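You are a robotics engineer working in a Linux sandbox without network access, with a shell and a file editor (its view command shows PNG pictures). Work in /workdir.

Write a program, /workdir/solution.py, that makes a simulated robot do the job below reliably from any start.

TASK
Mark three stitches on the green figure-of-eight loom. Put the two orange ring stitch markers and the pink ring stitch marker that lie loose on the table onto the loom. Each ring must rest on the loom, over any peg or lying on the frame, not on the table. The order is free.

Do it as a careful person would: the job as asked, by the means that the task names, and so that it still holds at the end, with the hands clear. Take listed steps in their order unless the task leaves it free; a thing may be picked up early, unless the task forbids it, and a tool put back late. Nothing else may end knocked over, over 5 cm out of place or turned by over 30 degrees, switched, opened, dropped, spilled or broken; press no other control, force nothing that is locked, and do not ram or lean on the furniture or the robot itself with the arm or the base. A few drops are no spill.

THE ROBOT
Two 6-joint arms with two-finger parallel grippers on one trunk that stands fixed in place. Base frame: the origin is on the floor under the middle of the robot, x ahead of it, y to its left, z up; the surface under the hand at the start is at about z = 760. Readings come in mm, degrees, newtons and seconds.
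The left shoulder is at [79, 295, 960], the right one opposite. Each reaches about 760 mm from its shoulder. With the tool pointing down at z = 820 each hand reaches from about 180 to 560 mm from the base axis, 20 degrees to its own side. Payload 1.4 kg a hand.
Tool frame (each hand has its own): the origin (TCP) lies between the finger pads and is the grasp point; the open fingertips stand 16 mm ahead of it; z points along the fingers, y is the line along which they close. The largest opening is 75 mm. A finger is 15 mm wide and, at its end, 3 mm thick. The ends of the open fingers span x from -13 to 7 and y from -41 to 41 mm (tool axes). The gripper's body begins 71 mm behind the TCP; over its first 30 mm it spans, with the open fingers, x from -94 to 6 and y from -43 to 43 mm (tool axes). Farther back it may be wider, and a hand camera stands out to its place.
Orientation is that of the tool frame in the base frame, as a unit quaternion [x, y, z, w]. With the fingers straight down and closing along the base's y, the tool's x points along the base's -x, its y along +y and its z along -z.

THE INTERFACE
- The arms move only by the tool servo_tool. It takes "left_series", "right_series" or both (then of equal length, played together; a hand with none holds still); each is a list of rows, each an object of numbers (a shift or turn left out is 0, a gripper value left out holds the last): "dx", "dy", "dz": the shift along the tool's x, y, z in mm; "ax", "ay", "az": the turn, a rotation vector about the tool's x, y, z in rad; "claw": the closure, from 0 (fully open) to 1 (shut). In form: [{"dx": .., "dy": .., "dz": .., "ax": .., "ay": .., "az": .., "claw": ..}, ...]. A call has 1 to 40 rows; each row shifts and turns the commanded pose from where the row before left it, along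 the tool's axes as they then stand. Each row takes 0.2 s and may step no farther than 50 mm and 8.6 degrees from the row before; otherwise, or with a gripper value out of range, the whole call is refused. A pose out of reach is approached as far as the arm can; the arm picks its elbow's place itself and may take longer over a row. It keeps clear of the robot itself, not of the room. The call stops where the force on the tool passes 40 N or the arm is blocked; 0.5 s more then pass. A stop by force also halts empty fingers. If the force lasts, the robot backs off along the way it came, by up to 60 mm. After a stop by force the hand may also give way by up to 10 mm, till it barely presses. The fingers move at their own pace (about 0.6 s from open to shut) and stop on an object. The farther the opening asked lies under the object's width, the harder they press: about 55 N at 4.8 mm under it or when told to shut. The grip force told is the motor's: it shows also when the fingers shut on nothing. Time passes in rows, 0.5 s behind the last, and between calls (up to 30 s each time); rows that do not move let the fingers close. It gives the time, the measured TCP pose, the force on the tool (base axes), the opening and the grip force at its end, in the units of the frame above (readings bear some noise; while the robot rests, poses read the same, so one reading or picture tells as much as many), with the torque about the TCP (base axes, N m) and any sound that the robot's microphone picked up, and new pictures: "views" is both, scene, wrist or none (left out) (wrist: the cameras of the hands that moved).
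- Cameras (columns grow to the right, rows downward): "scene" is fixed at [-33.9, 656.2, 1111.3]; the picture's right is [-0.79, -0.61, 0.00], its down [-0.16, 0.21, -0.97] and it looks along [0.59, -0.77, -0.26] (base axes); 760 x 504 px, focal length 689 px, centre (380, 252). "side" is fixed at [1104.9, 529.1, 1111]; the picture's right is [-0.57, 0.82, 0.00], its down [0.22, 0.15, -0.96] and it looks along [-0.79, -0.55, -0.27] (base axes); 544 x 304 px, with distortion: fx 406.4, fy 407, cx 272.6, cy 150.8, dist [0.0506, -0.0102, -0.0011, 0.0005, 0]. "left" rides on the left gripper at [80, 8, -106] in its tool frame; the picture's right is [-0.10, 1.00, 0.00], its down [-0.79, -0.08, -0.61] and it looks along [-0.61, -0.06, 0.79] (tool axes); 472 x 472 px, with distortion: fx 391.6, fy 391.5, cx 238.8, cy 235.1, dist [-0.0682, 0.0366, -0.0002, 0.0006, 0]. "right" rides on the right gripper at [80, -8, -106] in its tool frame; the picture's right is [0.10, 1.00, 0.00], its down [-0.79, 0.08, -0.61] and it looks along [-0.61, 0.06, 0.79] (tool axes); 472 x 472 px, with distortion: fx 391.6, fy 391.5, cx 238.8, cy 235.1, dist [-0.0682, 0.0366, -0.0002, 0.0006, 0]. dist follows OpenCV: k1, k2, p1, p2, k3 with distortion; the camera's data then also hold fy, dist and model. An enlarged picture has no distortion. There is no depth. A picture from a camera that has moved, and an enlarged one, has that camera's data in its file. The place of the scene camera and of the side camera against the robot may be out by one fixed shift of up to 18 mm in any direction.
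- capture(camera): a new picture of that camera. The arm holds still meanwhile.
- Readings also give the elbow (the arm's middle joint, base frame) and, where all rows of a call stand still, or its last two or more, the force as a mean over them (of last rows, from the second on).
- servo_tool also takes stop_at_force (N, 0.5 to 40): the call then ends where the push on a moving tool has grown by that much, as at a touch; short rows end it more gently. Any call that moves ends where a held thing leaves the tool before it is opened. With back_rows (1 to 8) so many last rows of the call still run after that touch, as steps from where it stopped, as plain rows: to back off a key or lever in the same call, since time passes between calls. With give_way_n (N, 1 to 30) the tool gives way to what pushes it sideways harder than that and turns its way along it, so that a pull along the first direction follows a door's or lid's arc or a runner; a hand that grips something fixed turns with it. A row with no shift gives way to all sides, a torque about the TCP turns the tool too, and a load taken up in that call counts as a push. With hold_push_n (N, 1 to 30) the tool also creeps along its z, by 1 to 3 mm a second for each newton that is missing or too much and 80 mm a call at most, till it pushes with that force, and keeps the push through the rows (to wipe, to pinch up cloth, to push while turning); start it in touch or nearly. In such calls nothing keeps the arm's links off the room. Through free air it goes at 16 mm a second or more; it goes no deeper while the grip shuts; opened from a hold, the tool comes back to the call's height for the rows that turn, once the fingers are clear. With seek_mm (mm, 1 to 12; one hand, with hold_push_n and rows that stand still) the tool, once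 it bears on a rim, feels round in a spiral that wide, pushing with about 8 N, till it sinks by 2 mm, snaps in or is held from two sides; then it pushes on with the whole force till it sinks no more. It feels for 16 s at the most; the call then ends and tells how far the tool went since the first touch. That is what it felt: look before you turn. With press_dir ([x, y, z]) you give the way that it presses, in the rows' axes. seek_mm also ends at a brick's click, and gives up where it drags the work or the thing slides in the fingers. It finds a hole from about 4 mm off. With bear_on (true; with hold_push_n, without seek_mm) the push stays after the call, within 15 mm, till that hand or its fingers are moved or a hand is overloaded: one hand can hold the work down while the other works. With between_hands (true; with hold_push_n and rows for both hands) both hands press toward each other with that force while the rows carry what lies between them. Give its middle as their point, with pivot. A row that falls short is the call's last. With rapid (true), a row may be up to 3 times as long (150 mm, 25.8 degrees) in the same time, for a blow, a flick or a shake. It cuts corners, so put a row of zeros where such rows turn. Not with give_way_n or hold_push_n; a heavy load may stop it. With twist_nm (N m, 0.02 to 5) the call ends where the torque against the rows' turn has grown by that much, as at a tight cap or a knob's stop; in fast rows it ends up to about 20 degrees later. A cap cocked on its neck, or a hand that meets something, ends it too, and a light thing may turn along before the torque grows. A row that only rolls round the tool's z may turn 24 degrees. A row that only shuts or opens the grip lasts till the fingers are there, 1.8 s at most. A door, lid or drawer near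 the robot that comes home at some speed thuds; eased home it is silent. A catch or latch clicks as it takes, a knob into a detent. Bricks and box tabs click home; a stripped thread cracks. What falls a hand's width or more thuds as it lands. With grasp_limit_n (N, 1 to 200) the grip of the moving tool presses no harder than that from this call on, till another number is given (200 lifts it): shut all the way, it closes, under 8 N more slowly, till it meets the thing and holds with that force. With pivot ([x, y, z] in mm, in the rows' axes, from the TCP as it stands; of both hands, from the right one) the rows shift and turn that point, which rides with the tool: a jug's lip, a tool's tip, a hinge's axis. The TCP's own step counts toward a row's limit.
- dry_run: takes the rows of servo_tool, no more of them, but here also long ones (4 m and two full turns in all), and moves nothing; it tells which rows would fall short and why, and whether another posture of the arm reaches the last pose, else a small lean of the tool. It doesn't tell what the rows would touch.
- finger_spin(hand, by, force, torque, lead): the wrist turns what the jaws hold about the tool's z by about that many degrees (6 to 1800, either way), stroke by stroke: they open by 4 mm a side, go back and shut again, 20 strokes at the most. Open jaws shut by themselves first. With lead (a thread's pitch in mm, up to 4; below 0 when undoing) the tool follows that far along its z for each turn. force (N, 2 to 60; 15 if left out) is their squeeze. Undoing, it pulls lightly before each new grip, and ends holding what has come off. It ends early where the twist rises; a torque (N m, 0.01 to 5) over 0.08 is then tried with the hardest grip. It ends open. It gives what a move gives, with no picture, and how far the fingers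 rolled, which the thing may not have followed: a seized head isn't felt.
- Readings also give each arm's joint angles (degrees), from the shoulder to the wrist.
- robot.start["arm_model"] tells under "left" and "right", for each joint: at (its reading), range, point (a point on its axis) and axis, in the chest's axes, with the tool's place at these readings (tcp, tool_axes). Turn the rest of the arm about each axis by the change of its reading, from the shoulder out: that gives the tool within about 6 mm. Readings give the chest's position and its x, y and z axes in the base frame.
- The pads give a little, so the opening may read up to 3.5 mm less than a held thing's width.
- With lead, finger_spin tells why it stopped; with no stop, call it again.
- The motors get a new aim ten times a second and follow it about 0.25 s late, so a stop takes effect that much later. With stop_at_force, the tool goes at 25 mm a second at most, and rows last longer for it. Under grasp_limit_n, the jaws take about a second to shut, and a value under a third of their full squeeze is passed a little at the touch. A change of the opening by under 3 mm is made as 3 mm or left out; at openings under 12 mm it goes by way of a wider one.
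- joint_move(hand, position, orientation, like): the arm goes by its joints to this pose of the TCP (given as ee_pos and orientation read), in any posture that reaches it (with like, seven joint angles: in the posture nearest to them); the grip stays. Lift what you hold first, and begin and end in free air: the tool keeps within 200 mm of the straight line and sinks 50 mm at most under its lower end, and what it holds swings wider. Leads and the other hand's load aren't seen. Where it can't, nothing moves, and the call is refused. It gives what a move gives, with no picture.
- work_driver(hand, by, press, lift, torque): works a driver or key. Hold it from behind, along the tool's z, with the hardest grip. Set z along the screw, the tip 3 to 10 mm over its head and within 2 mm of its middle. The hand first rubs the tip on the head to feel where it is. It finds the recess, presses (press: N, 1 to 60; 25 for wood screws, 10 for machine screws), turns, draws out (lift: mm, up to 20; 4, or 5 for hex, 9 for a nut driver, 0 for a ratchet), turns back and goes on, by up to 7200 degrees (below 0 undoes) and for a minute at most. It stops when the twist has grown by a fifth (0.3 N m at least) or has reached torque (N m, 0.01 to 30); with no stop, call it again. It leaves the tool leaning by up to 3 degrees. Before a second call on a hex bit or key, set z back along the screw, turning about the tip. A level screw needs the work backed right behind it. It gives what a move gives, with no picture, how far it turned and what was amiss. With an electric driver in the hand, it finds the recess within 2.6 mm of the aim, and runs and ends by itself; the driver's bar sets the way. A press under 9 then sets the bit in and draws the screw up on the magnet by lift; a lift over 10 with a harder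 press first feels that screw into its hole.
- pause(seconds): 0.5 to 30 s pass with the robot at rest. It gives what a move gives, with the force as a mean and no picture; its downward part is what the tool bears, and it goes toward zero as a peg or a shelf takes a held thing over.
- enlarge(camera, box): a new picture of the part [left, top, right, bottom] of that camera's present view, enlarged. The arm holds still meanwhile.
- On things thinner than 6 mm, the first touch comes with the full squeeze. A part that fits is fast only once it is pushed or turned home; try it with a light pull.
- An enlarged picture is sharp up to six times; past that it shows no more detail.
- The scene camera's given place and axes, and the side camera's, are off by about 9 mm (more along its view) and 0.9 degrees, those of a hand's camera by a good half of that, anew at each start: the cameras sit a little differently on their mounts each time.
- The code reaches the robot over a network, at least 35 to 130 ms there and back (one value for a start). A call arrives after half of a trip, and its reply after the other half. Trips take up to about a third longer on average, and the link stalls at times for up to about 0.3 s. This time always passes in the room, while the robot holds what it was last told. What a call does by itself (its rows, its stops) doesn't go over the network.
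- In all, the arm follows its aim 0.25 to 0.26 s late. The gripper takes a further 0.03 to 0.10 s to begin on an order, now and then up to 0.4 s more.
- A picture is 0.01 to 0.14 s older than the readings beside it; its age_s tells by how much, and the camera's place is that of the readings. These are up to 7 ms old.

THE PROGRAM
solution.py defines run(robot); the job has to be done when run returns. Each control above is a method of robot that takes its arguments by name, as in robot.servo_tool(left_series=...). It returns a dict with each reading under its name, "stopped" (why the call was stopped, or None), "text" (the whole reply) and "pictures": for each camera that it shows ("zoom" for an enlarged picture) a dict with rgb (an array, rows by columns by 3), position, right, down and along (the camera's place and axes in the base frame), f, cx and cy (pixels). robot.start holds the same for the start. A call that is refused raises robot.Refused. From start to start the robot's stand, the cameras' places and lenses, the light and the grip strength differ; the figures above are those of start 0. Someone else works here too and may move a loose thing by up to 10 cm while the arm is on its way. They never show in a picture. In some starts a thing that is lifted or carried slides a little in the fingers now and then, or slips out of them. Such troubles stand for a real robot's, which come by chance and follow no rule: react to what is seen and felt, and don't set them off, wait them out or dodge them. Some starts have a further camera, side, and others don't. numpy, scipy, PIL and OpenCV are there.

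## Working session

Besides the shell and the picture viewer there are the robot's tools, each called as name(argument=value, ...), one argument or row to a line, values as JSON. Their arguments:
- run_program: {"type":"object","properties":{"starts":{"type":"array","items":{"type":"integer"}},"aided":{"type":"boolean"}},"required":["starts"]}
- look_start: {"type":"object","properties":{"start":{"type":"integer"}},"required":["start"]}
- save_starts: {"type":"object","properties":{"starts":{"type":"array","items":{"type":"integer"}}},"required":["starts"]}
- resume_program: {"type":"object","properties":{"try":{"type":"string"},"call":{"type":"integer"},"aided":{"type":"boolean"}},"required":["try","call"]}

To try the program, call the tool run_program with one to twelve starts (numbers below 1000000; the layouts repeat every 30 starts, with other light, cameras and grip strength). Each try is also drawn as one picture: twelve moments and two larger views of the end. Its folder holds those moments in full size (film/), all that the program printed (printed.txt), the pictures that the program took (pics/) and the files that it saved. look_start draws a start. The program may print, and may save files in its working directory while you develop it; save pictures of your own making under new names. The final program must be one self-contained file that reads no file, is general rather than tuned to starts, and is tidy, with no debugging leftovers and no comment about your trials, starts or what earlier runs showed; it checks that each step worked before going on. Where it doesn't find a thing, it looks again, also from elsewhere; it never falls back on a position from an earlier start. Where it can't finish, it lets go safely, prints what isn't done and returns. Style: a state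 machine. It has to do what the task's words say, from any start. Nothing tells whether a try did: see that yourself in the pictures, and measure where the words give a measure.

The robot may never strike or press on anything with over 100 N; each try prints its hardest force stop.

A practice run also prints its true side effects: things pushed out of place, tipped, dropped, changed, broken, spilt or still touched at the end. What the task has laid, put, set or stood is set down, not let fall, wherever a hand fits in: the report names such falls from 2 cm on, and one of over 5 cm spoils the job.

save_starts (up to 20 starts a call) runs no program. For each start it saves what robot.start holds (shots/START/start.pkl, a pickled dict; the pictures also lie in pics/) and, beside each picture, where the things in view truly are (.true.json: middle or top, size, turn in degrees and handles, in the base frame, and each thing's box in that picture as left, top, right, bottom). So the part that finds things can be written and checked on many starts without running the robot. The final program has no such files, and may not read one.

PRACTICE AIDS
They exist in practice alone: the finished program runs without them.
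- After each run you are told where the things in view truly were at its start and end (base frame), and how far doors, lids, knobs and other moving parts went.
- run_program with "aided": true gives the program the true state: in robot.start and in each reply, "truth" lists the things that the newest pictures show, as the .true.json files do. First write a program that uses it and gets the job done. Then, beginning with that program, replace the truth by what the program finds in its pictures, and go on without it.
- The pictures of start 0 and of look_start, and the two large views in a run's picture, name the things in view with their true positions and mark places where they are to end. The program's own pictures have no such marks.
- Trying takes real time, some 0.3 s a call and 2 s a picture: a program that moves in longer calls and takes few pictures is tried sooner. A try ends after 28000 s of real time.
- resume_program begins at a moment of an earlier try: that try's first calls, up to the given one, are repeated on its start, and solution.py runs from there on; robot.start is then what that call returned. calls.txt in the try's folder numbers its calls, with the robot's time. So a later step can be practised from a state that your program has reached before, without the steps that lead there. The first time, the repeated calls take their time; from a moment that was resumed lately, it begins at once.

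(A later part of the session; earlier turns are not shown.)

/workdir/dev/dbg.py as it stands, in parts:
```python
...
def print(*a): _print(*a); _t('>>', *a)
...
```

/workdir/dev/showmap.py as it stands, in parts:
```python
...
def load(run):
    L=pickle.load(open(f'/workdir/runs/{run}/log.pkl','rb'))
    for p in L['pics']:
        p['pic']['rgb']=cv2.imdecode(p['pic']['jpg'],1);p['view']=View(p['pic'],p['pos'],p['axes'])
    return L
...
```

```bash
cd /workdir && sed -n 350,665p src/main.py
```

```text
def track_peg(view, peg, slack):
    """Where the peg's head is now, from the fit of it and its neighbours to the picture, or None."""
    step = 0.125
    field = edge_field(view, view.scale(peg.head))
    shifts = grid(np.zeros(3), slack, step)
    scores = []
    for head in peg.head + np.vstack([np.zeros(3), peg.others]):
        seen = view.sees(head + shifts, 0.5 * HEAD_R * view.scale(head))
        if seen.any():
            scores.append(head_scores(view, field, head + shifts) * seen)
    if not scores:
        return None
    total = sum(ndimage.maximum_filter(score, 9).clip(0.25) for score in scores)
    best = shifts.reshape(-1, 3)[ndimage.uniform_filter(total, 3).argmax()]
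    close = apart(shifts, best) < 1.0
    found = np.array([shifts[close][score[close].argmax()] for score in scores])
    weight = np.array([score[close].max() for score in scores]).clip(0.35) - 0.35
    if (weight > 0).sum() < 2 or weight.sum() < 0.35:
        return None
    return peg.head + np.average(found, 0, weight)


# ---------------------------------------------------------------- fingertips

def find_fingertip(view, sign, gap):
    """The pixel of a finger's front inner corner; the view is given in the tool frame."""
    image = np.log(view.smooth(1.5).max(2) + 10)
    slope = np.stack(np.gradient(image)[::-1], -1)
    slope /= np.linalg.norm(slope, axis=-1, keepdims=True) + 0.03
    corner = TIP + [6, sign * gap / 2, 0]
    sections = ((0.0, (0.1, 2.6), (-1.4, -11)), (1.2, (0.0, 3.0), (0, -13)), (14.0, (0.3, 5.2), (0, -26)))
    body = corner + np.array([[x, sign * y, -height] for height, ys, xs in sections for y in ys for x in xs])
    scale = view.scale(corner)
    half = int(7 * scale)
    outline = cv2.convexHull((view.project(body) - view.project(corner) + half).astype(np.float32))
    shape = np.zeros((2 * half + 1, 2 * half + 1), np.uint8)
    cv2.fillConvexPoly(shape, np.round(outline * 16).astype(np.int32), 255, cv2.LINE_AA, 4)
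    shape = cv2.GaussianBlur(shape.astype(np.float32) / 255, (0, 0), 1.5)
    distance = np.hypot(*(np.indices(shape.shape) - half)) / scale
    kernel = -np.stack(np.gradient(shape)[::-1], -1) * ((distance < 6.5) / (1 + (distance / 3) ** 2))[..., None]
    score = sum(cv2.filter2D(slope[..., i], -1, kernel[..., i].astype(np.float32), borderType=cv2.BORDER_CONSTANT)
                for i in (0, 1))
    return np.array(np.unravel_index(score.argmax(), score.shape)[::-1], float)


# ---------------------------------------------------------------- arms

class Chain:
    """An arm's kinematics as the robot itself reckons them."""

    def __init__(self, start, side):
        model = start["arm_model"][side]
        chest, origin = np.array(start["chest axes"]).T, np.array(start["chest position"])
        self.used = np.linalg.norm(model["axis"], axis=1) > 0.5
        self.rest = np.radians(model["at"])[self.used]
        self.limits = np.radians(model["range"])[self.used] + np.radians([2, -2])
        self.limits[2, 0] = np.radians(30)      # a stretched elbow can't be steered finely
        self.points = np.array(model["point"])[self.used] @ chest.T + origin
        self.axes = unit(np.array(model["axis"])[self.used] @ chest.T)
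        self.tcp = chest @ model["tcp"] + origin
        self.tool = Rotation.from_matrix(chest @ np.array(model["tool_axes"]).T).as_matrix()
        self.base = self.points[0]
        self.hub = self.tool.T @ (self.points[-1] - self.tcp) * [1, 1, 0]   # on the last joint's axis

    def forward(self, joints):
        """The TCP, the tool's axes and the Jacobian."""
        rotation, shift, axes, points = np.eye(3), np.zeros(3), [], []
        for axis, point, step in zip(self.axes, self.points, turn(self.axes * (joints - self.rest)[:, None])):
            axes.append(rotation @ axis)
            points.append(rotation @ point + shift)
            shift = shift + rotation @ (point - step @ point)
            rotation = rotation @ step
        tcp = rotation @ self.tcp + shift
        return tcp, rotation @ self.tool, np.hstack([np.cross(axes, tcp - np.array(points)), axes]).T

    def seed(self, place, axes):
        """A posture that faces the place, with the wrist rolled towards the axes."""
        joints = self.rest.copy()
        wanted, present = place - self.base, self.points[-1] - self.base
        joints[0] += wrap(np.arctan2(wanted[1], wanted[0]) - np.arctan2(present[1], present[0])) * self.axes[0, 2]
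        _, tool, jacobian = self.forward(joints)
        joints[-1] += turn_of(axes @ tool.T) @ jacobian[3:, -1]
        return joints


class Hand:
    """One arm with its gripper and camera. Its poses are those of the point between the fingers' ends."""

    def __init__(self, robot, side):
        self.robot, self.side = robot, side
        self.chain = Chain(robot.start, side)
        self.lens = robot.start["pictures"][side]
        camera = View(self.lens)
        tool = Rotation.from_quat(robot.start[side + "_orientation"]).as_matrix()
        self.camera_place = tool.T @ (camera.position - robot.start[side + "_ee_pos"])
        self.camera_axes = Rotation.from_matrix(tool.T @ camera.axes).as_matrix()
        self.calibrated = self.levelled = False
        self.lean = np.zeros(3)     # true against read orientation; turns with the first joint
        self.table = TABLE_Z
        self.read(robot.start)
        self.command = self.joints.copy()
        self.load = None            # the held ring, in the tool's axes and from the fingertips

    # -- where the hand is

    def read(self, reply):
        joints = np.radians(reply[self.side + "_joint angles"])[self.chain.used]
        tcp, _, jacobian = self.chain.forward(joints)
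        self.joints = joints + np.linalg.pinv(jacobian[:3]) @ (reply[self.side + "_ee_pos"] - tcp)
        self.gap = reply[self.side + "_finger_gap"]
        self.tip, self.axes, _ = self.pose(self.joints)

    def pose(self, joints):
        tcp, tool, jacobian = self.chain.forward(joints)
        axes = turn(turn(self.chain.axes[0] * joints[0]) @ self.lean) @ tool
        return tcp + tool @ self.chain.hub + axes @ (TIP - self.chain.hub), axes, jacobian

    @property
    def yaw(self):
        return np.arctan2(-self.axes[1, 0], -self.axes[0, 0])

    def inverse(self, tip, axes, joints):
        for _ in range(25):
            place, tool, jacobian = self.pose(joints)
            miss = np.r_[tip - place, turn_of(axes @ tool.T)]
            if abs(miss[:3]).max() < 0.01 and abs(miss[3:]).max() < 1e-4:
                return joints
            step = np.linalg.lstsq(jacobian, miss, rcond=None)[0]
            joints = joints + step * min(1.0, 0.4 / max(abs(step).max(), 1e-9))
        raise OutOfReach

    def posture(self, tip, yaw, margin=0.0):
        joints = wrap(self.inverse(tip, down(yaw), self.chain.seed(tip, down(yaw))))
        low, high = self.chain.limits.T
        if ((joints < low + margin) | (joints > high - margin)).any():
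            raise OutOfReach
        return joints

    def strain(self, place, yaw, *heights):
        """How hard the place is to reach at these heights: 0 with a well-bent elbow, infinite if not at all."""
        try:
            elbow = min(self.posture(at_height(place, self.table + height), yaw, 0.07)[2] for height in heights)
        except OutOfReach:
            return np.inf
        return max(0.0, 55 - np.degrees(elbow))

    # -- moving it

    def move(self, tip, yaw=None, pressing=False):
        """Takes the fingertips there, evenly in height; tells whether the move ran to its end."""
        goal = self.posture(tip, self.yaw if yaw is None else yaw)
        count = int(np.ceil(max(np.linalg.norm(tip - self.tip) / 20, abs(goal - self.joints).max() / 0.08, 1)))
        joints, commands = self.joints, []
        for share in np.arange(1, count + 1) / count:
            between = self.joints + (goal - self.joints) * share
            place, axes, _ = self.pose(between)
            following = self.inverse(at_height(place, self.tip[2] + (tip[2] - self.tip[2]) * share), axes, between)
            way = np.sign(following - joints) * (abs(following - joints) > 0.0007 / count)
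            commands.append(following + DEAD_BAND_MIDDLE + way * DEAD_BAND)
            joints = following
        # The arm works towards its command only while that changes, so it ends with two tiny dips.
        raised = commands[-1] + np.linalg.lstsq(self.chain.forward(goal)[2], [0, 0, 0.3, 0, 0, 0], rcond=None)[0]
        if not self.follow(commands + [raised, commands[-1]] * 2):
            self.command = self.joints.copy()
            return False
        if not pressing:
            # The robot's own command drifts from the one kept here, and the miss shows by how much.
            self.command = self.command - np.clip(np.linalg.norm(tip - self.tip) / 8, 0.3, 0.8) * (goal - self.joints)
        return True

    def follow(self, commands):
        for first in range(0, len(commands), 40):
            rows = []
            tcp, tool, _ = self.chain.forward(self.command)
            for command in commands[first:first + 40]:
                next_tcp, next_tool, _ = self.chain.forward(command)
                values = np.r_[tool.T @ (next_tcp - tcp), turn_of(tool.T @ next_tool)]
                rows.append(dict(zip(("dx", "dy", "dz", "ax", "ay", "az"), values.tolist())))
                tcp, tool = next_tcp, next_tool
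            reply = self.robot.servo_tool(**{self.side + "_series": rows})
            self.read(reply)
            self.command = command
            if reply["stopped"]:
                return False
        return True

    def rise(self, height):
        if self.tip[2] < self.table + height - 4:
            self.move(at_height(self.tip, self.table + height))

    def park(self):
        outward = np.sign(self.chain.base[1])
        self.rise(HOVER_Z)
        self.move(at_height(self.chain.base + [210, 80 * outward, 0], self.table + 200), 0.3 * outward)

    def grip(self, gap):
        row, self.load = {"claw": 1 - gap / OPEN_GAP}, None
        self.read(self.robot.servo_tool(**{self.side + "_series": [row]}, grasp_limit_n=GRIP_N))

    @property
    def holds(self):
        return -3.7 < self.gap - 2 * (RING_R + TUBE_R) < 1.5

    # -- looking with it

    def view(self, picture):
        return View(picture, self.tip + self.axes @ (self.camera_place - TIP), self.axes @ self.camera_axes)

    def capture(self):
        return self.robot.capture(camera=self.side)["pictures"][self.side]

    def enlarge(self, pixel, size):
        half = int(np.clip(size, 80, 300) / 2)
        x, y = np.clip(np.round(pixel), half, np.array(self.lens["rgb"].shape[1::-1]) - half).astype(int).tolist()
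        return self.robot.enlarge(camera=self.side, box=[x - half, y - half, x + half, y + half])["pictures"]["zoom"]

    def close_up(self, point, width):
        """An enlarged view, at least that wide, around the point."""
        camera = self.view(self.lens)
        return self.view(self.enlarge(camera.project(point), width * camera.scale(point)))

    def look_at(self, focus, height, yaw=None):
        """Brings the focus into the free part of the picture, just ahead of the fingertips."""
        yaw = self.yaw if yaw is None else yaw
        for ahead in (0.48, 0.75):
            for heading in yaw + np.radians(sorted(range(-165, 181, 15), key=abs)):
                behind = self.camera_place[0] - ahead * (height + TIP[2] - self.camera_place[2])
                place = focus - down(heading)[:, 0] * behind
                if self.strain(place, heading, height) < np.inf:
                    self.rise(HOVER_Z)
                    return self.move(at_height(place, self.table + height), heading)
        return False

    def calibrate(self):
        """Finds the camera's true place against the fingertips, which it sees at several openings."""
        camera, rays, corners = View(self.lens, self.camera_place, self.camera_axes), [], []
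        for gap in (24, 50, OPEN_GAP):
            self.grip(gap)
            for sign in (-1, 1):
                corners.append(TIP + [6, sign * self.gap / 2, 0])
                view = View(self.enlarge(camera.project(corners[-1]), 80), camera.position, camera.axes)
                rays.append(view.rays(find_fingertip(view, sign, self.gap)))
        rays, corners = np.array(rays), np.array(corners)

        def miss(change, used=slice(None)):
            rolled = rays[used] @ turn(camera.axes[:, 2] * change[3]).T
            return np.cross(rolled, corners[used] - camera.position - change[:3])

        for left_out in [None, *range(len(rays))]:
            used = np.arange(len(rays)) != left_out
            change = least_squares(lambda x: miss(x, used).ravel(), np.zeros(4)).x
            if np.linalg.norm(miss(change, used), axis=1).max() < 0.35 and abs(change[:3]).max() < 12:
                self.camera_place = camera.position + change[:3]
                self.camera_axes = turn(camera.axes[:, 2] * change[3]) @ camera.axes
                self.calibrated = True
                return

    def find_ring(self, guess, slack, pressing=False):
        """The resting ring near the guess, or None. One that lies flat on the table also levels the hand."""
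        view = self.close_up(guess, 2 * slack + 20)
        ring = ring_near(view, guess, slack, 22)
        if ring is None:
            return None
        flat = ring.cover > 0.8 and max(ring.green_inside, ring.green_around) < 0.1 and ring.tilt < 0.17
        if flat and view.slant(ring.centre) > 0.2 and not pressing:
            centre, normal = self.axes.T @ (ring.centre - self.tip), self.axes.T @ ring.normal
            correction = np.cross(ring.normal, UP) * (0.6 if self.levelled else 1.0)
            self.lean = self.lean + turn(-self.chain.axes[0] * self.joints[0]) @ correction
            self.tip, self.axes, _ = self.pose(self.joints)
            ring.centre, ring.normal = self.tip + self.axes @ centre, self.axes @ normal
            self.table = ring.centre[2] - TUBE_R
            self.levelled = True
        return ring

    def held_ring(self, view):
        """The ring between the fingers, or None. It is measured anew only if it has moved in them."""
        if not self.holds:
            return None
        if self.load:
            ring = self.carried()
            wire = [redness(sample(view.smooth(), view.project(circle(ring.centre, RING_R + shift, ring.normal))))
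                    for shift in (-0.45, 0.45)]
            if (np.min(wire, 0) > 0.1).mean() > 0.55:
                return ring
        normals = [turn(self.axes[:, 1] * angle) @ UP for angle in (0.0, 0.4, -0.4, 0.9)]
        ring = ring_near(view, self.tip + UP, 8, 8, normals)
        if ring:
            self.load = replace(ring, centre=(ring.centre - self.tip) @ self.axes, normal=ring.normal @ self.axes)
        return ring

    def carried(self):
        """The held ring as it last sat in the fingers."""
        return replace(self.load, centre=self.tip + self.axes @ self.load.centre, normal=self.axes @ self.load.normal)


# ---------------------------------------------------------------- the job

class Job:
    """The state machine: each state does one step, checks it and returns the next state."""

    def __init__(self, robot):
        self.robot = robot
        self.hand, self.idle = Hand(robot, "left"), Hand(robot, "right")
        self.loom = np.empty((0, 3))    # where green was seen
        self.hints = []                 # where rings were seen last
        self.viewpoints = []            # what this round of looking has still to visit
        self.loose, self.placed = [], []
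        self.pegs, self.mapped = [], []
        self.ring = self.peg = self.pick_yaw = self.pick_gap = None
        self.picks = self.hand_changes = self.mishaps = 0

    def run(self):
        state = self.prepare
        while state:
```

```bash
cd /workdir && cut -c1-230 runs/013_start8/trace.txt | grep -v "move t" | head -120
```

```text
prepare call 0 table 760.0 lean [0. 0. 0.]
begin_round call 1 table 760.0 lean [0. 0. 0.]
survey call 1 table 760.0 lean [0. 0. 0.]
   grip 24 -> 23.9 0.1
   grip 50 -> 49.9 0.1
   grip 75.0 -> 74.9 0.1
   calibrated True [  75.81   10.82 -108.63]
   #7 ring [391.74   9.73 762.33] rel [ -6.28 -47.35 102.24] n [1.54 1.66] cover 1.00 pink green 0.00 0.00 
   #8 ring [455.33  74.68 761.78] rel [-72.19  14.27 102.29] n [1.59 1.5 ] cover 1.00 orange green 0.00 0.00 
   #9 ring [422.24  43.71 761.85] rel [-39.21 -16.56 102.23] n [1.54 1.68] cover 1.00 orange green 0.00 0.00 
survey call 15 table 761.0 lean [0.72 1.89 0.  ]
>> 0 on the loom, 3 loose
plan call 15 table 761.0 lean [0.72 1.89 0.  ]
map_pegs call 15 table 761.0 lean [0.72 1.89 0.  ]
   heads [[432.0, -49.0], [416.0, -57.0], [400.0, -66.0], [448.0, -42.0], [393.0, -38.0], [408.0, -29.0], [378.0, -48.0], [465.0, -35.0], [365.0, -58.0], [441.0, -15.0], [425.0, -21.0], [471.0, -20.0], [537.0, -76.0], [540.0, -4.0
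plan call 23 table 761.0 lean [0.72 1.89 0.  ]
approach call 23 table 761.0 lean [0.72 1.89 0.  ]
   grip 24 -> 22.9 0.1
   #17 ring [392.26  13.96 762.26] rel [-2.92 -0.91 48.83] n [0.62 0.27] cover 1.00 pink green 0.00 0.00 
   #18 ring [392.    14.22 762.18] rel [ 0.77  2.32 19.88] n [-0.04 -0.25] cover 1.00 pink green 0.00 0.00 
   #19 ring [391.42  13.52 762.23] rel [-0.63 -1.87  5.69] n [0.61 0.18] cover 1.00 pink green 0.00 0.00 
   #20 ring [390.53  12.14 762.69] rel [1.52 0.6  3.04] n [-0.08 -0.09] cover 1.00 pink green 0.00 0.00 
grasp call 32 table 761.8 lean [0.13 2.37 0.  ]
   #21 ring [390.12  11.99 761.85] rel [1.57 1.24 0.61] n [ 0.1  -0.45] cover 1.00 pink green 0.00 0.00 
   grip 0 -> 12.6 11.8
lift call 35 table 761.8 lean [0.13 2.37 0.  ]
   #22 ring [390.95  15.01 806.8 ] rel [ 0.9  -0.04 -2.04] n [ 1.27 -1.38] cover 0.77 pink green 0.00 0.00 
carry call 37 table 761.8 lean [0.13 2.37 0.  ]
thread call 38 table 761.8 lean [0.13 2.37 0.  ]
      peg [408.15 -30.05 793.84] shift [-0.23 -0.61  0.  ] off ring [ 0.01 -0.89 13.29] 
      peg [408.37 -30.01 793.84] shift [0.22 0.04 0.  ] off ring [0.57 0.26 8.49] 
      peg [409.07 -30.09 793.84] shift [ 0.7  -0.08  0.  ] off ring [-0.43 -0.63  5.18] 
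      peg [409.02 -29.88 793.84] shift [-0.05  0.21  0.  ] off ring [0.32 0.58 1.78] 
      peg [408.76 -29.72 793.84] shift [-0.26  0.16  0.  ] off ring [ 0.14 -0.18 -4.12] 
lower call 47 table 761.8 lean [0.13 2.37 0.  ]
      peg [409.28 -29.67 793.84] shift [0.52 0.05 0.  ] off ring [ -0.36   1.02 -10.22] 
release call 50 table 761.8 lean [0.13 2.37 0.  ]
   grip 22.0 -> 21.6 0.1
>> pink ring set down over a peg
begin_round call 52 table 761.8 lean [0.13 2.37 0.  ]
survey call 52 table 761.8 lean [0.13 2.37 0.  ]
   grip 75.0 -> 74.9 0.0
   #30 ring [407.21 -28.59 774.23] rel [ 10.17 -43.5   92.45] n [-0.67 -5.44] cover 0.88 pink green 0.69 0.60 
   #31 ring [423.52  45.1  762.68] rel [-36.92  15.46 104.13] n [-0.35  0.02] cover 1.00 orange green 0.00 0.00 
   #32 ring [457.05  76.06 762.23] rel [-80.17  28.68 104.68] n [-0.31 -0.  ] cover 1.00 orange green 0.00 0.00 
survey call 58 table 761.4 lean [0.33 2.12 0.  ]
>> 1 on the loom, 2 loose
plan call 58 table 761.4 lean [0.33 2.12 0.  ]
map_pegs call 58 table 761.4 lean [0.33 2.12 0.  ]
   heads [[418.0, -54.0], [402.0, -64.0], [434.0, -46.0], [449.0, -40.0], [426.0, -19.0], [442.0, -12.0], [466.0, -32.0], [539.0, -19.0], [540.0, -1.0], [410.0, -27.0], [543.0, 17.0], [511.0, -17.0], [515.0, 19.0], [472.0, -18.0],
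plan call 67 table 761.4 lean [0.33 2.12 0.  ]
map_pegs call 67 table 761.4 lean [0.33 2.12 0.  ]
   heads [[434.0, -46.0], [450.0, -39.0], [473.0, -17.0], [418.0, -54.0], [443.0, -12.0], [541.0, -0.0], [466.0, -32.0], [544.0, 18.0], [512.0, -17.0], [520.0, 37.0], [426.0, -18.0], [555.0, 52.0], [548.0, 35.0], [526.0, 54.0], [5
plan call 76 table 761.4 lean [0.33 2.12 0.  ]
map_pegs call 76 table 761.4 lean [0.33 2.12 0.  ]
   heads [[450.0, -39.0], [434.0, -46.0], [418.0, -54.0], [473.0, -17.0], [544.0, 18.0], [466.0, -32.0], [541.0, -0.0], [526.0, 54.0], [443.0, -12.0], [540.0, -18.0], [512.0, -17.0], [548.0, 35.0], [426.0, -18.0], [520.0, 37.0], [
plan call 85 table 761.4 lean [0.33 2.12 0.  ]
map_pegs call 85 table 761.4 lean [0.33 2.12 0.  ]
   heads [[432.0, -48.0], [416.0, -56.0], [448.0, -41.0], [471.0, -19.0], [464.0, -34.0], [441.0, -14.0], [425.0, -20.0], [539.0, -3.0], [542.0, 15.0], [514.0, 17.0], [538.0, -21.0], [524.0, 51.0], [541.0, 83.0], [408.0, -28.0], [
plan call 94 table 761.4 lean [0.33 2.12 0.  ]
map_pegs call 94 table 761.4 lean [0.33 2.12 0.  ]
   heads [[434.0, -46.0], [450.0, -39.0], [473.0, -17.0], [418.0, -54.0], [543.0, 18.0], [466.0, -32.0], [540.0, -18.0], [540.0, 0.0], [443.0, -12.0], [511.0, -17.0], [520.0, 37.0], [548.0, 35.0], [526.0, 54.0], [426.0, -18.0], [5
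plan call 103 table 761.4 lean [0.33 2.12 0.  ]
map_pegs call 103 table 761.4 lean [0.33 2.12 0.  ]
   heads [[472.0, -17.0], [434.0, -45.0], [449.0, -38.0], [543.0, 18.0], [466.0, -32.0], [540.0, 0.0], [539.0, -18.0], [442.0, -12.0], [511.0, -16.0], [547.0, 35.0], [525.0, 54.0], [520.0, 37.0], [426.0, -18.0], [515.0, 20.0], [55
plan call 112 table 761.4 lean [0.33 2.12 0.  ]
map_pegs call 112 table 761.4 lean [0.33 2.12 0.  ]
   heads [[448.0, -40.0], [432.0, -47.0], [471.0, -18.0], [542.0, 16.0], [465.0, -33.0], [539.0, -1.0], [510.0, -18.0], [538.0, -19.0], [441.0, -13.0], [425.0, -19.0], [546.0, 34.0], [518.0, 36.0], [524.0, 53.0], [514.0, 18.0], [5
plan call 121 table 761.4 lean [0.33 2.12 0.  ]
map_pegs call 121 table 761.4 lean [0.33 2.12 0.  ]
change_hand call 121 table 761.4 lean [0.33 2.12 0.  ]
>> changing to the right hand
begin_round call 122 table 760.0 lean [0. 0. 0.]
survey call 122 table 760.0 lean [0. 0. 0.]
   grip 24 -> 24.1 0.1
   grip 50 -> 50.1 0.2
   grip 75.0 -> 75.0 0.0
   calibrated False [  79.55   -6.97 -106.98]
survey call 132 table 760.0 lean [0. 0. 0.]
   grip 24 -> 24.1 0.2
   grip 50 -> 50.1 0.0
   grip 75.0 -> 75.0 0.1
   calibrated True [  81.33   -9.7  -116.22]
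   #102 ring [451.65 113.96 768.83] rel [-77.97  68.39 105.  ] n [-0.1  -3.42] cover 1.00 orange green 0.00 0.00 
   #103 ring [416.24  72.44 763.34] rel [-70.07  24.07 107.94] n [-0.4  -3.28] cover 1.00 orange green 0.00 0.00 
   #104 ring [406.28  -2.42 774.46] rel [-100.86  -45.43  101.1 ] n [-4.76 -5.74] cover 0.87 pink green 0.98 0.62 
survey call 146 table 762.6 lean [-0.79  4.32  0.  ]
>> 1 on the loom, 2 loose
plan call 146 table 762.6 lean [-0.79  4.32  0.  ]
map_pegs call 146 table 762.6 lean [-0.79  4.32  0.  ]
   heads [[381.0, -31.0], [450.0, -20.0], [405.0, -47.0], [426.0, -1.0], [395.0, -20.0], [435.0, -28.0], [441.0, 7.0], [472.0, 4.0], [410.0, -10.0], [539.0, 26.0], [542.0, -46.0], [541.0, -10.0], [515.0, -46.0], [466.0, -11.0], [5
plan call 153 table 762.6 lean [-0.79  4.32  0.  ]
map_pegs call 153 table 762.6 lean [-0.79  4.32  0.  ]
   heads [[463.0, -7.0], [366.0, -39.0], [422.0, 3.0], [416.0, -32.0], [402.0, -43.0], [388.0, -55.0], [392.0, -16.0], [377.0, -67.0], [438.0, 11.0], [447.0, -15.0], [432.0, -23.0], [378.0, -27.0], [354.0, -52.0], [469.0, 8.0], [4
plan call 159 table 762.6 lean [-0.79  4.32  0.  ]
approach call 159 table 762.6 lean [-0.79  4.32  0.  ]
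   grip 24 -> 23.0 0.1
   #116 ring [416.76  68.02 763.55] rel [-2.72 -3.69 49.5 ] n [0.02 0.15] cover 1.00 orange green 0.00 0.00 
   #117 ring [418.    66.13 763.55] rel [-2.47 -0.93 20.27] n [-0.02 -0.03] cover 1.00 orange green 0.00 0.00 
   #118 ring [418.27  65.82 763.28] rel [-1.46 -0.09  8.27] n [ 0.14 -0.33] cover 1.00 orange green 0.00 0.00 
   #119 ring [418.11  65.78 763.41] rel [-0.    1.16  0.71] n [ 0.42 -0.51] cover 1.00 orange green 0.00 0.00 
grasp call 168 table 762.7 lean [-0.39  4.72  0.  ]
   #120 ring [416.89  67.43 763.45] rel [ 0.08  1.03 -0.28] n [ 0.31 -0.21] cover 1.00 orange green 0.00 0.00 
   grip 0 -> 13.0 10.6
lift call 171 table 762.7 lean [-0.39  4.72  0.  ]
   #121 ring [416.83  67.6  804.51] rel [-0.35  0.12  0.25] n [0.63 0.45] cover 0.82 orange green 0.00 0.00 
carry call 173 table 762.7 lean [-0.39  4.72  0.  ]
thread call 174 table 762.7 lean [-0.39  4.72  0.  ]
      peg [379.01 -27.67 794.7 ] shift [ 0.95 -0.55  0.  ] off ring [-0.45 -0.77 10.06] 
      peg [378.   -27.97 794.7 ] shift [-1.01 -0.3   0.  ] off ring [1.15 0.06 6.96] 
      peg [377.21 -27.31 794.7 ] shift [-0.79  0.66  0.  ] off ring [-0.03 -0.05  1.36] 
      peg [376.8  -26.56 794.7 ] shift [-0.42  0.75  0.  ] off ring [ 1.01  0.76 -2.54] 
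lower call 181 table 762.7 lean [-0.39  4.72  0.  ]
      peg [376.51 -26.95 794.7 ] shift [-0.29 -0.39  0.  ] off ring [  0.32   0.2  -10.54] 
release call 184 table 762.7 lean [-0.39  4.72  0.  ]
   grip 22.0 -> 22.0 0.0
>> orange ring set down over a peg
begin_round call 186 table 762.7 lean [-0.39  4.72  0.  ]
survey call 186 table 762.7 lean [-0.39  4.72  0.  ]
   grip 75.0 -> 75.0 0.0
```

```bash
cd /workdir && sed -n 60,110p runs/013_start8/trace.txt | cut -c1-1500 | grep -E "move t|heads" | head -14; python dev/showmap.py 013_start8 map 1
```

```text
   move t=58.2 l to [446.34  -1.95 831.37] yaw 15 elb 36 err [-0.09 -0.57  0.7 ] tilt [-0.15 -0.11] F [-4.8, 2.9, 0.1] gap 74.9 
   heads [[418.0, -54.0], [402.0, -64.0], [434.0, -46.0], [449.0, -40.0], [426.0, -19.0], [442.0, -12.0], [466.0, -32.0], [539.0, -19.0], [540.0, -1.0], [410.0, -27.0], [543.0, 17.0], [511.0, -17.0], [515.0, 19.0], [472.0, -18.0], [548.0, 34.0], [585.0, -39.0], [572.0, 81.0], [520.0, 36.0], [554.0, 51.0], [533.0, 70.0], [562.0, 67.0], [526.0, 53.0], [540.0, -36.0], [512.0, -35.0], [517.0, -82.0], [514.0, 3.0]] pegs [([418.0, -54.0], -148), ([418.0, -54.0], 25), ([434.0, -46.0], -155), ([434.0, -46.0], 23), ([449.0, -40.0], -157), ([426.0, -19.0], 22), ([426.0, -19.0], -154), ([539.0, -19.0], 87), ([539.0, -19.0], -89), ([540.0, -1.0], -93), ([540.0, -1.0], 82), ([543.0, 17.0], -98), ([543.0, 17.0], 75), ([515.0, 19.0], 75), ([515.0, 19.0], -95), ([548.0, 34.0], -105), ([548.0, 34.0], 70), ([520.0, 36.0], -105), ([520.0, 36.0], 71), ([554.0, 51.0], -110), ([554.0, 51.0], 63), ([562.0, 67.0], 55), ([562.0, 67.0], -117), ([526.0, 53.0], -109), ([526.0, 53.0], 65)]
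   move t=61.7 l to [456.37   6.13 831.37] yaw 26 elb 40 err [-0.96  0.47 -3.82] tilt [-0.3   0.35] F [7.8, -4.4, -1.3] gap 74.9 
   heads [[434.0, -46.0], [450.0, -39.0], [473.0, -17.0], [418.0, -54.0], [443.0, -12.0], [541.0, -0.0], [466.0, -32.0], [544.0, 18.0], [512.0, -17.0], [520.0, 37.0], [426.0, -18.0], [555.0, 52.0], [548.0, 35.0], [526.0, 54.0], [534.0, 70.0], [514.0, 3.0], [563.0, 68.0], [515.0, 20.0], [573.0, 82.0], [542.0, 86.0], [540.0, -18.0], [553.0, 100.0], [565.0, 113.0], [513.0, -53.0]] pegs [([434.0, -46.0], 24), ([434.0, -46.0], -155), ([450.0, -39.0], -156), ([541.0, -0.0], 81), ([541.0, -0.0], -93), ([544.0, 18.0], -99), ([544.0, 18.0], 75), ([520.0, 37.0], 70), ([520.0, 37.0], -105), ([555.0, 52.0], -111), ([555.0, 52.0], 63), ([548.0, 35.0], -105), ([548.0, 35.0], 69), ([526.0, 54.0], -110), ([526.0, 54.0], 65), ([534.0, 70.0], -115), ([534.0, 70.0], 61), ([563.0, 68.0], -117), ([563.0, 68.0], 55), ([515.0, 20.0], 75), ([515.0, 20.0], -94), ([542.0, 86.0], -119), ([542.0, 86.0], 53), ([553.0, 100.0], -127), ([553.0, 100.0], 47)]
   move t=64.9 l to [456.79   7.17 831.37] yaw 25 elb 40 err [-1.05 -0.15 -0.41] tilt [-0.19  0.05] F [2.4, -1.2, -1.6] gap 74.9 
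   heads [[450.0, -39.0], [434.0, -46.0], [418.0, -54.0], [473.0, -17.0], [544.0, 18.0], [466.0, -32.0], [541.0, -0.0], [526.0, 54.0], [443.0, -12.0], [540.0, -18.0], [512.0, -17.0], [548.0, 35.0], [426.0, -18.0], [520.0, 37.0], [515.0, 20.0], [534.0, 70.0], [563.0, 68.0], [555.0, 52.0], [514.0, 3.0], [573.0, 82.0], [542.0, 86.0], [553.0, 100.0], [523.0, -50.0], [565.0, 112.0], [543.0, 58.0]] pegs [([450.0, -39.0], -156), ([434.0, -46.0], 24), ([434.0, -46.0], -155), ([544.0, 18.0], -98), ([544.0, 18.0], 75), ([541.0, -0.0], 82), ([541.0, -0.0], -94), ([548.0, 35.0], -105), ([520.0, 37.0], -105), ([515.0, 20.0], 75), ([515.0, 20.0], -94), ([563.0, 68.0], 55), ([542.0, 86.0], 53), ([553.0, 100.0], -127), ([553.0, 100.0], 47)]
   move t=68.3 l to [447.58   1.86 831.37] yaw 15 elb 39 err [-0.25  0.55  1.21] tilt [ 0.14 -0.04] F [-3.9, 4.0, 0.4] gap 74.9 
   heads [[432.0, -48.0], [416.0, -56.0], [448.0, -41.0], [471.0, -19.0], [464.0, -34.0], [441.0, -14.0], [425.0, -20.0], [539.0, -3.0], [542.0, 15.0], [514.0, 17.0], [538.0, -21.0], [524.0, 51.0], [541.0, 83.0], [408.0, -28.0], [546.0, 32.0], [571.0, 79.0], [561.0, 64.0], [553.0, 49.0], [518.0, 34.0], [532.0, 67.0], [538.0, -38.0], [600.0, -34.0], [512.0, 1.0], [509.0, -73.0], [512.0, -38.0]] pegs [([432.0, -48.0], -155), ([432.0, -48.0], 24), ([448.0, -41.0], -156), ([425.0, -20.0], 22), ([425.0, -20.0], -154), ([539.0, -3.0], 81), ([539.0, -3.0], -93), ([542.0, 15.0], -99), ([542.0, 15.0], 75), ([514.0, 17.0], 76), ([514.0, 17.0], -96), ([538.0, -21.0], 87), ([538.0, -21.0], -89), ([524.0, 51.0], -110), ([524.0, 51.0], 64), ([546.0, 32.0], -105), ([546.0, 32.0], 68), ([561.0, 64.0], 55), ([561.0, 64.0], -117), ([553.0, 49.0], -112), ([553.0, 49.0], 63), ([518.0, 34.0], -104), ([518.0, 34.0], 70), ([532.0, 67.0], -116), ([532.0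, 67.0], 61)]
   move t=72.2 l to [454.91   4.43 831.37] yaw 25 elb 41 err [-0.06 -0.21  1.79] tilt [ 0.2  -0.31] F [-2.2, 1.6, -2.0] gap 74.9 
   heads [[434.0, -46.0], [450.0, -39.0], [473.0, -17.0], [418.0, -54.0], [543.0, 18.0], [466.0, -32.0], [540.0, -18.0], [540.0, 0.0], [443.0, -12.0], [511.0, -17.0], [520.0, 37.0], [548.0, 35.0], [526.0, 54.0], [426.0, -18.0], [554.0, 52.0], [533.0, 71.0], [515.0, 20.0], [514.0, 4.0], [562.0, 68.0], [572.0, 82.0], [542.0, 86.0], [497.0, -32.0], [553.0, 100.0], [522.0, -66.0]] pegs [([434.0, -46.0], 24), ([434.0, -46.0], -155), ([450.0, -39.0], -156), ([543.0, 18.0], -98), ([543.0, 18.0], 75), ([540.0, 0.0], 82), ([540.0, 0.0], -93), ([520.0, 37.0], 71), ([520.0, 37.0], -105), ([548.0, 35.0], -105), ([548.0, 35.0], 69), ([526.0, 54.0], -109), ([526.0, 54.0], 65), ([554.0, 52.0], -111), ([554.0, 52.0], 63), ([533.0, 71.0], -115), ([533.0, 71.0], 61), ([515.0, 20.0], 75), ([515.0, 20.0], -94), ([562.0, 68.0], -117), ([562.0, 68.0], 55), ([542.0, 86.0], -119), ([542.0, 86.0], 52)]
   move t=75.5 l to [456.49   7.17 831.37] yaw 26 elb 40 err [ 0.97 -0.45  1.88] tilt [ 0.25 -0.33] F [-4.3, 3.0, 0.1] gap 74.9 
   heads [[472.0, -17.0], [434.0, -45.0], [449.0, -38.0], [543.0, 18.0], [466.0, -32.0], [540.0, 0.0], [539.0, -18.0], [442.0, -12.0], [511.0, -16.0], [547.0, 35.0], [525.0, 54.0], [520.0, 37.0], [426.0, -18.0], [515.0, 20.0], [554.0, 52.0], [533.0, 71.0], [562.0, 68.0], [513.0, 4.0], [572.0, 82.0], [541.0, 86.0], [552.0, 100.0], [512.0, -52.0], [564.0, 113.0]] pegs [([449.0, -38.0], -156), ([543.0, 18.0], -99), ([543.0, 18.0], 75), ([540.0, 0.0], 81), ([540.0, 0.0], -93), ([547.0, 35.0], -105), ([547.0, 35.0], 69), ([525.0, 54.0], -109), ([525.0, 54.0], 65), ([520.0, 37.0], 71), ([520.0, 37.0], -105), ([515.0, 20.0], 75), ([515.0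, 20.0], -95), ([554.0, 52.0], -111), ([554.0, 52.0], 63), ([533.0, 71.0], -115), ([533.0, 71.0], 61), ([562.0, 68.0], -117), ([562.0, 68.0], 55), ([541.0, 86.0], -119), ([541.0, 86.0], 53), ([552.0, 100.0], -127), ([552.0, 100.0], 47)]
   move t=78.7 l to [456.54   6.59 831.37] yaw 26 elb 40 err [-1.06 -0.9   0.57] tilt [-0.02 -0.06] F [-5.6, 4.2, -0.6] gap 74.9 
   heads [[448.0, -40.0], [432.0, -47.0], [471.0, -18.0], [542.0, 16.0], [465.0, -33.0], [539.0, -1.0], [510.0, -18.0], [538.0, -19.0], [441.0, -13.0], [425.0, -19.0], [546.0, 34.0], [518.0, 36.0], [524.0, 53.0], [514.0, 18.0], [553.0, 50.0], [532.0, 69.0], [512.0, 2.0], [561.0, 66.0], [571.0, 80.0], [540.0, 84.0], [511.0, -54.0], [563.0, 111.0], [551.0, 98.0]] pegs [([448.0, -40.0], -157), ([542.0, 16.0], -99), ([542.0, 16.0], 75), ([539.0, -1.0], 81), ([539.0, -1.0], -93), ([546.0, 34.0], -105), ([546.0, 34.0], 69), ([518.0, 36.0], 71), ([518.0, 36.0], -105), ([524.0, 53.0], -109), ([524.0, 53.0], 64), ([514.0, 18.0], 75), ([514.0, 18.0], -95), ([553.0, 50.0], -111), ([553.0, 50.0], 63), ([532.0, 69.0], -116), ([532.0, 69.0], 61), ([561.0, 66.0], -117), ([561.0, 66.0], 55), ([540.0, 84.0], -119), ([540.0, 84.0], 52), ([551.0, 98.0], -128), ([551.0, 98.0], 46)]
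```

View /workdir/view/a.png

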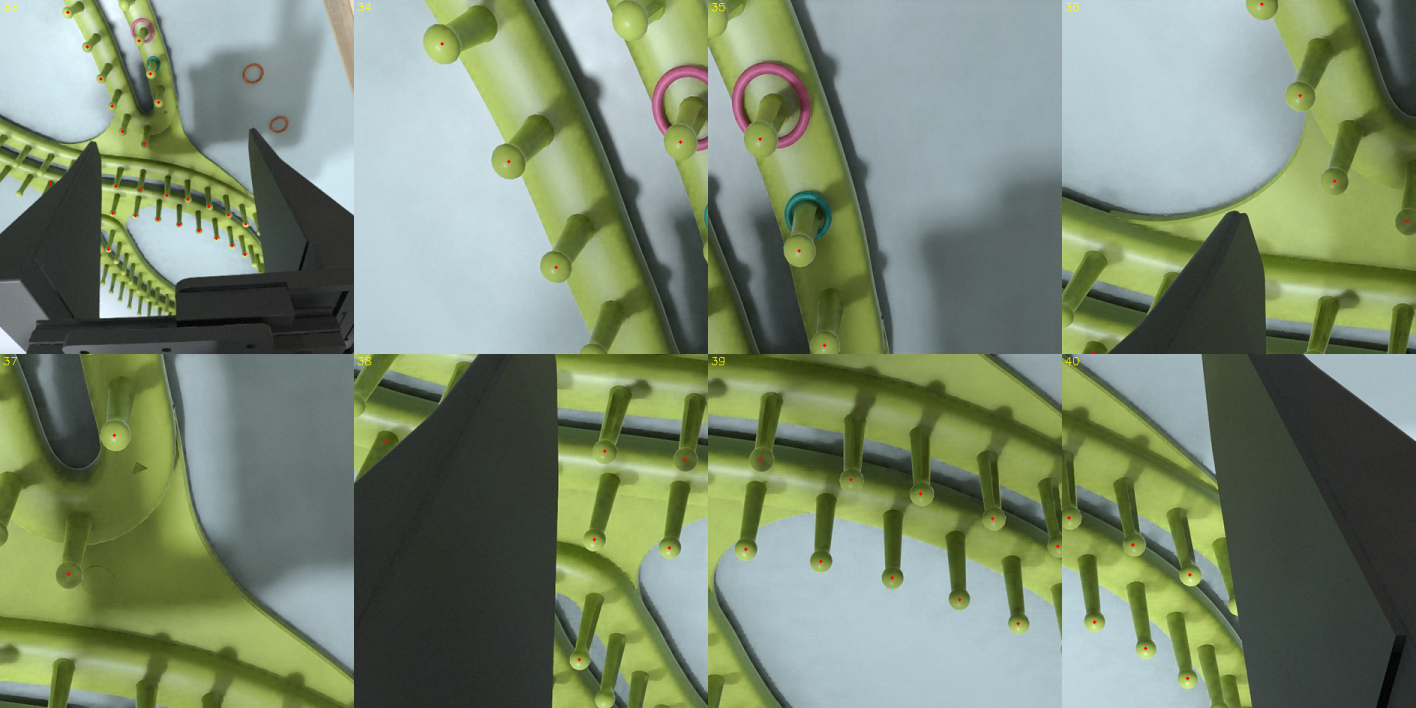

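View /workdir/start0/pics/000_scene.png

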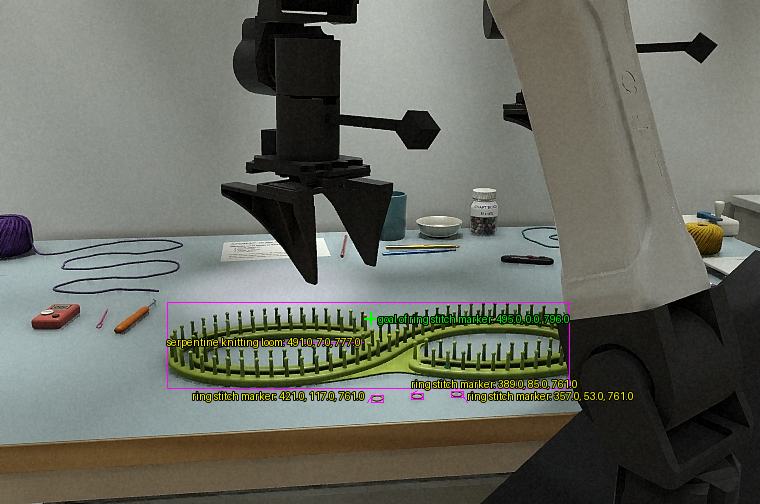

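```bash
cd /workdir && python - <<'E'
import json,glob
for s in (0,1,2):
    names={}
    for f in glob.glob(f'shots/{s}/pics/*.true.json'):
        d=json.load(open(f))
        for t in (d if isinstance(d,list) else d.get('things',d)):
            names[t['name']]=(t.get('centre') or t.get('top'),t.get('size'))
    print(s,names)
E
```

```text
0 {'ring stitch marker': ([389.0, 85.0, 761.0], [15.0, 15.0, 2.0]), 'serpentine knitting loom': ([491.0, 7.0, 777.0], [543.0, 283.0, 34.0]), 'oval stitch marker': ([369.0, -274.0, 761.0], [22.0, 12.0, 1.0]), 'coil stitch marker': ([369.0, -275.0, 761.0], [9.0, 9.0, 3.0])}
1 {'ring stitch marker': ([389.0, 14.0, 761.0], [15.0, 15.0, 2.0]), 'serpentine knitting loom': ([491.0, -64.0, 777.0], [543.0, 283.0, 34.0]), 'coil stitch marker': ([392.0, -51.0, 772.0], [10.0, 10.0, 3.0])}
2 {'ring stitch marker': ([361.0, -339.0, 761.0], [15.0, 15.0, 2.0]), 'serpentine knitting loom': ([527.0, -28.0, 777.0], [543.0, 283.0, 34.0]), 'coil stitch marker': ([404.0, -310.0, 761.0], [9.0, 9.0, 3.0]), 'oval stitch marker': ([404.0, -309.0, 761.0], [22.0, 12.0, 1.0]), 'knitted swatch': ([340.0, -499.0, 765.0], None)}
```

```bash
cd /workdir && python - <<'E'
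import json,glob,cv2,numpy as np
ims=[]
for s in range(30):
    for f in sorted(glob.glob(f'shots/{s}/pics/*.true.json')):
        d=json.load(open(f))
        for t in (d if isinstance(d,list) else d.get('things',d)):
            c=t.get('centre')
            if 'marker' in t['name'] and c[1]<-200 and 'right' in f:
                if s<6: print(s,f[-16:],t['name'],c,t.get('box'))
                b=t['box'];im=cv2.imread(f.replace('.true.json','.png'))
                x,y=int((b[0]+b[2])/2),int((b[1]+b[3])/2)
                x=np.clip(x,60,412);y=np.clip(y,60,412)
                if len(ims)<8 and (not ims or last!=s): ims.append(cv2.resize(im[y-60:y+60,x-60:x+60],(360,360),interpolation=cv2.INTER_CUBIC));last=s
print(len(ims))
while len(ims)%4: ims.append(ims[0]*0)
cv2.imwrite('view/a.png',np.vstack([np.hstack(ims[i:i+4]) for i in range(0,len(ims),4)]))
E
```

```text
0 _right.true.json oval stitch marker [369.0, -274.0, 761.0] [12, 148, 32, 166]
0 _right.true.json coil stitch marker [369.0, -275.0, 761.0] [17, 154, 26, 162]
2 _right.true.json oval stitch marker [404.0, -309.0, 761.0] [28, 162, 48, 179]
2 _right.true.json coil stitch marker [404.0, -310.0, 761.0] [33, 167, 42, 175]
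2 _right.true.json ring stitch marker [361.0, -339.0, 761.0] [-3, 121, 1, 133]Traceback (most recent call last):
  File "<stdin>", line 10, in <module>
KeyError: 'box'
```

View /workdir/view/a.png

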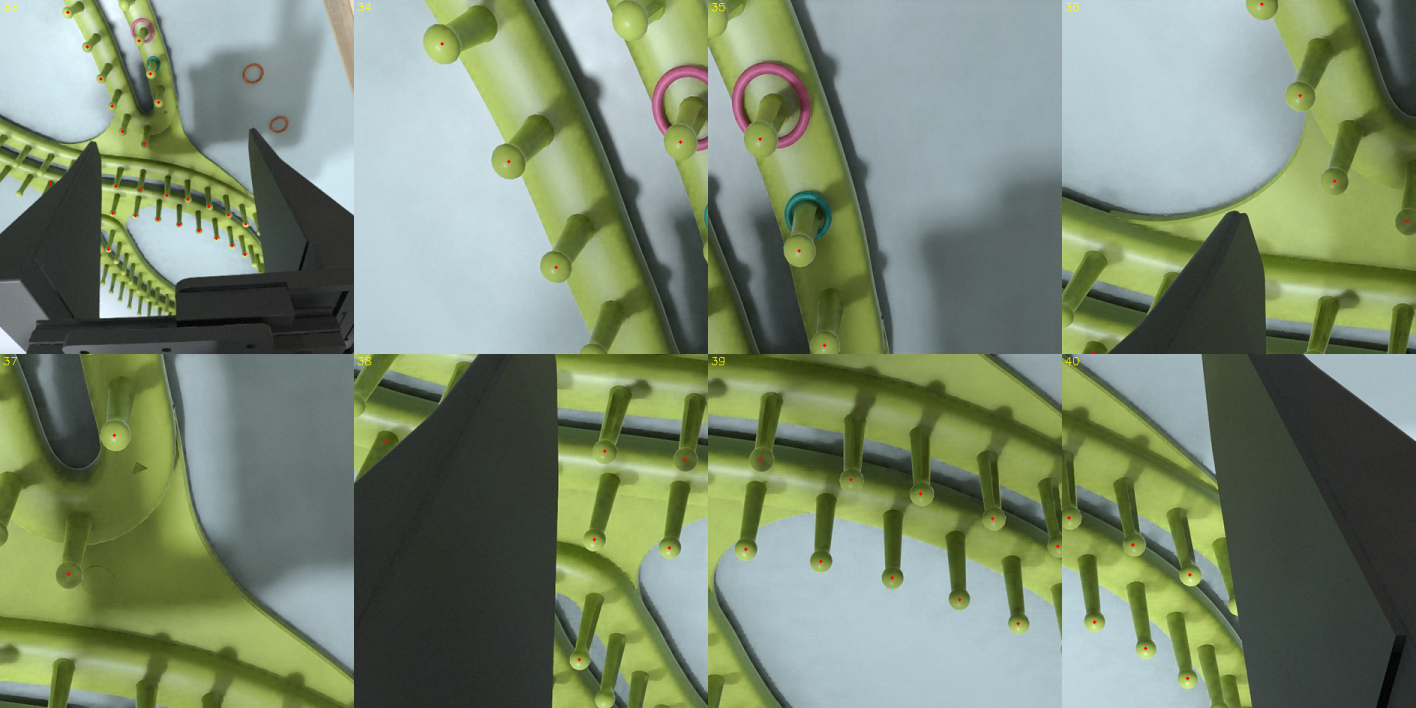

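```bash
cd /workdir && python - <<'E'
import json,glob,cv2,numpy as np
ims=[]
for s in range(30):
    for f in sorted(glob.glob(f'shots/{s}/pics/*.true.json')):
        d=json.load(open(f))
        for t in (d if isinstance(d,list) else d.get('things',d)):
            c=t.get('centre')
            if t['name'].startswith('ring') and c[1]<-200:
                print(s,f[-16:],t['name'],c,t.get('box'))
                if not t.get('box'): continue
                b=t['box'];im=cv2.imread(f.replace('.true.json','.png'));H,W=im.shape[:2]
                x,y=int((b[0]+b[2])/2),int((b[1]+b[3])/2)
                if x<8: continue
                x=np.clip(x,50,W-50);y=np.clip(y,50,H-50)
                if len(ims)<4: ims.append(cv2.resize(im[y-50:y+50,x-50:x+50],(360,360),interpolation=cv2.INTER_CUBIC))
print(len(ims))
while len(ims)%4: ims.append(ims[0]*0)
cv2.imwrite('view/a.png',np.vstack([np.hstack(ims[i:i+4]) for i in range(0,len(ims),4)]))
E
```

```text
2 0_left.true.json ring stitch marker [361.0, -339.0, 761.0] None
2 _right.true.json ring stitch marker [361.0, -339.0, 761.0] [-3, 121, 1, 133]
2 _scene.true.json ring stitch marker [361.0, -339.0, 761.0] None
2 0_side.true.json ring stitch marker [361.0, -339.0, 761.0] None
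7 0_left.true.json ring stitch marker [325.0, -375.0, 761.0] None
7 _right.true.json ring stitch marker [325.0, -375.0, 761.0] None
7 _scene.true.json ring stitch marker [325.0, -375.0, 761.0] None
7 0_side.true.json ring stitch marker [325.0, -375.0, 761.0] [293, 290, 303, 297]
8 0_left.true.json ring stitch marker [361.0, -339.0, 761.0] None
8 _right.true.json ring stitch marker [361.0, -339.0, 761.0] [-3, 100, 11, 115]
8 _scene.true.json ring stitch marker [361.0, -339.0, 761.0] None
8 0_side.true.json ring stitch marker [361.0, -339.0, 761.0] None
9 0_left.true.json ring stitch marker [325.0, -304.0, 761.0] None
9 _right.true.json ring stitch marker [325.0, -304.0, 761.0] None
9 _scene.true.json ring stitch marker [325.0, -304.0, 761.0] None
9 0_side.true.json ring stitch marker [325.0, -304.0, 761.0] [273, 289, 283, 297]
10 0_left.true.json ring stitch marker [325.0, -375.0, 761.0] None
10 _right.true.json ring stitch marker [325.0, -375.0, 761.0] [-2, 40, 14, 57]
10 _scene.true.json ring stitch marker [325.0, -375.0, 761.0] None
10 0_side.true.json ring stitch marker [325.0, -375.0, 761.0] [340, 298, 350, 305]
12 0_left.true.json ring stitch marker [325.0, -304.0, 761.0] None
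12 _right.true.json ring stitch marker [325.0, -304.0, 761.0] None
12 _scene.true.json ring stitch marker [325.0, -304.0, 761.0] [463, 469, 481, 481]
12 0_side.true.json ring stitch marker [325.0, -304.0, 761.0] None
13 0_left.true.json ring stitch marker [325.0, -375.0, 761.0] None
13 _right.true.json ring stitch marker [325.0, -375.0, 761.0] None
13 _scene.true.json ring stitch marker [325.0, -375.0, 761.0] [154, 366, 163, 375]
13 0_side.true.json ring stitch marker [325.0, -375.0, 761.0] None
20 0_left.true.json ring stitch marker [361.0, -339.0, 761.0] None
20 _right.true.json ring stitch marker [361.0, -339.0, 761.0] None
20 _scene.true.json ring stitch marker [361.0, -339.0, 761.0] None
20 0_side.true.json ring stitch marker [361.0, -339.0, 761.0] [298, 287, 310, 294]
23 0_left.true.json ring stitch marker [361.0, -339.0, 761.0] None
23 _right.true.json ring stitch marker [361.0, -339.0, 761.0] [-3, 114, 14, 130]
23 _scene.true.json ring stitch marker [361.0, -339.0, 761.0] None
23 0_side.true.json ring stitch marker [361.0, -339.0, 761.0] None
25 0_left.true.json ring stitch marker [361.0, -339.0, 761.0] None
25 _right.true.json ring stitch marker [361.0, -339.0, 761.0] [-2, 42, 14, 63]
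25 _scene.true.json ring stitch marker [361.0, -339.0, 761.0] None
25 0_side.true.json ring stitch marker [361.0, -339.0, 761.0] None
4
```

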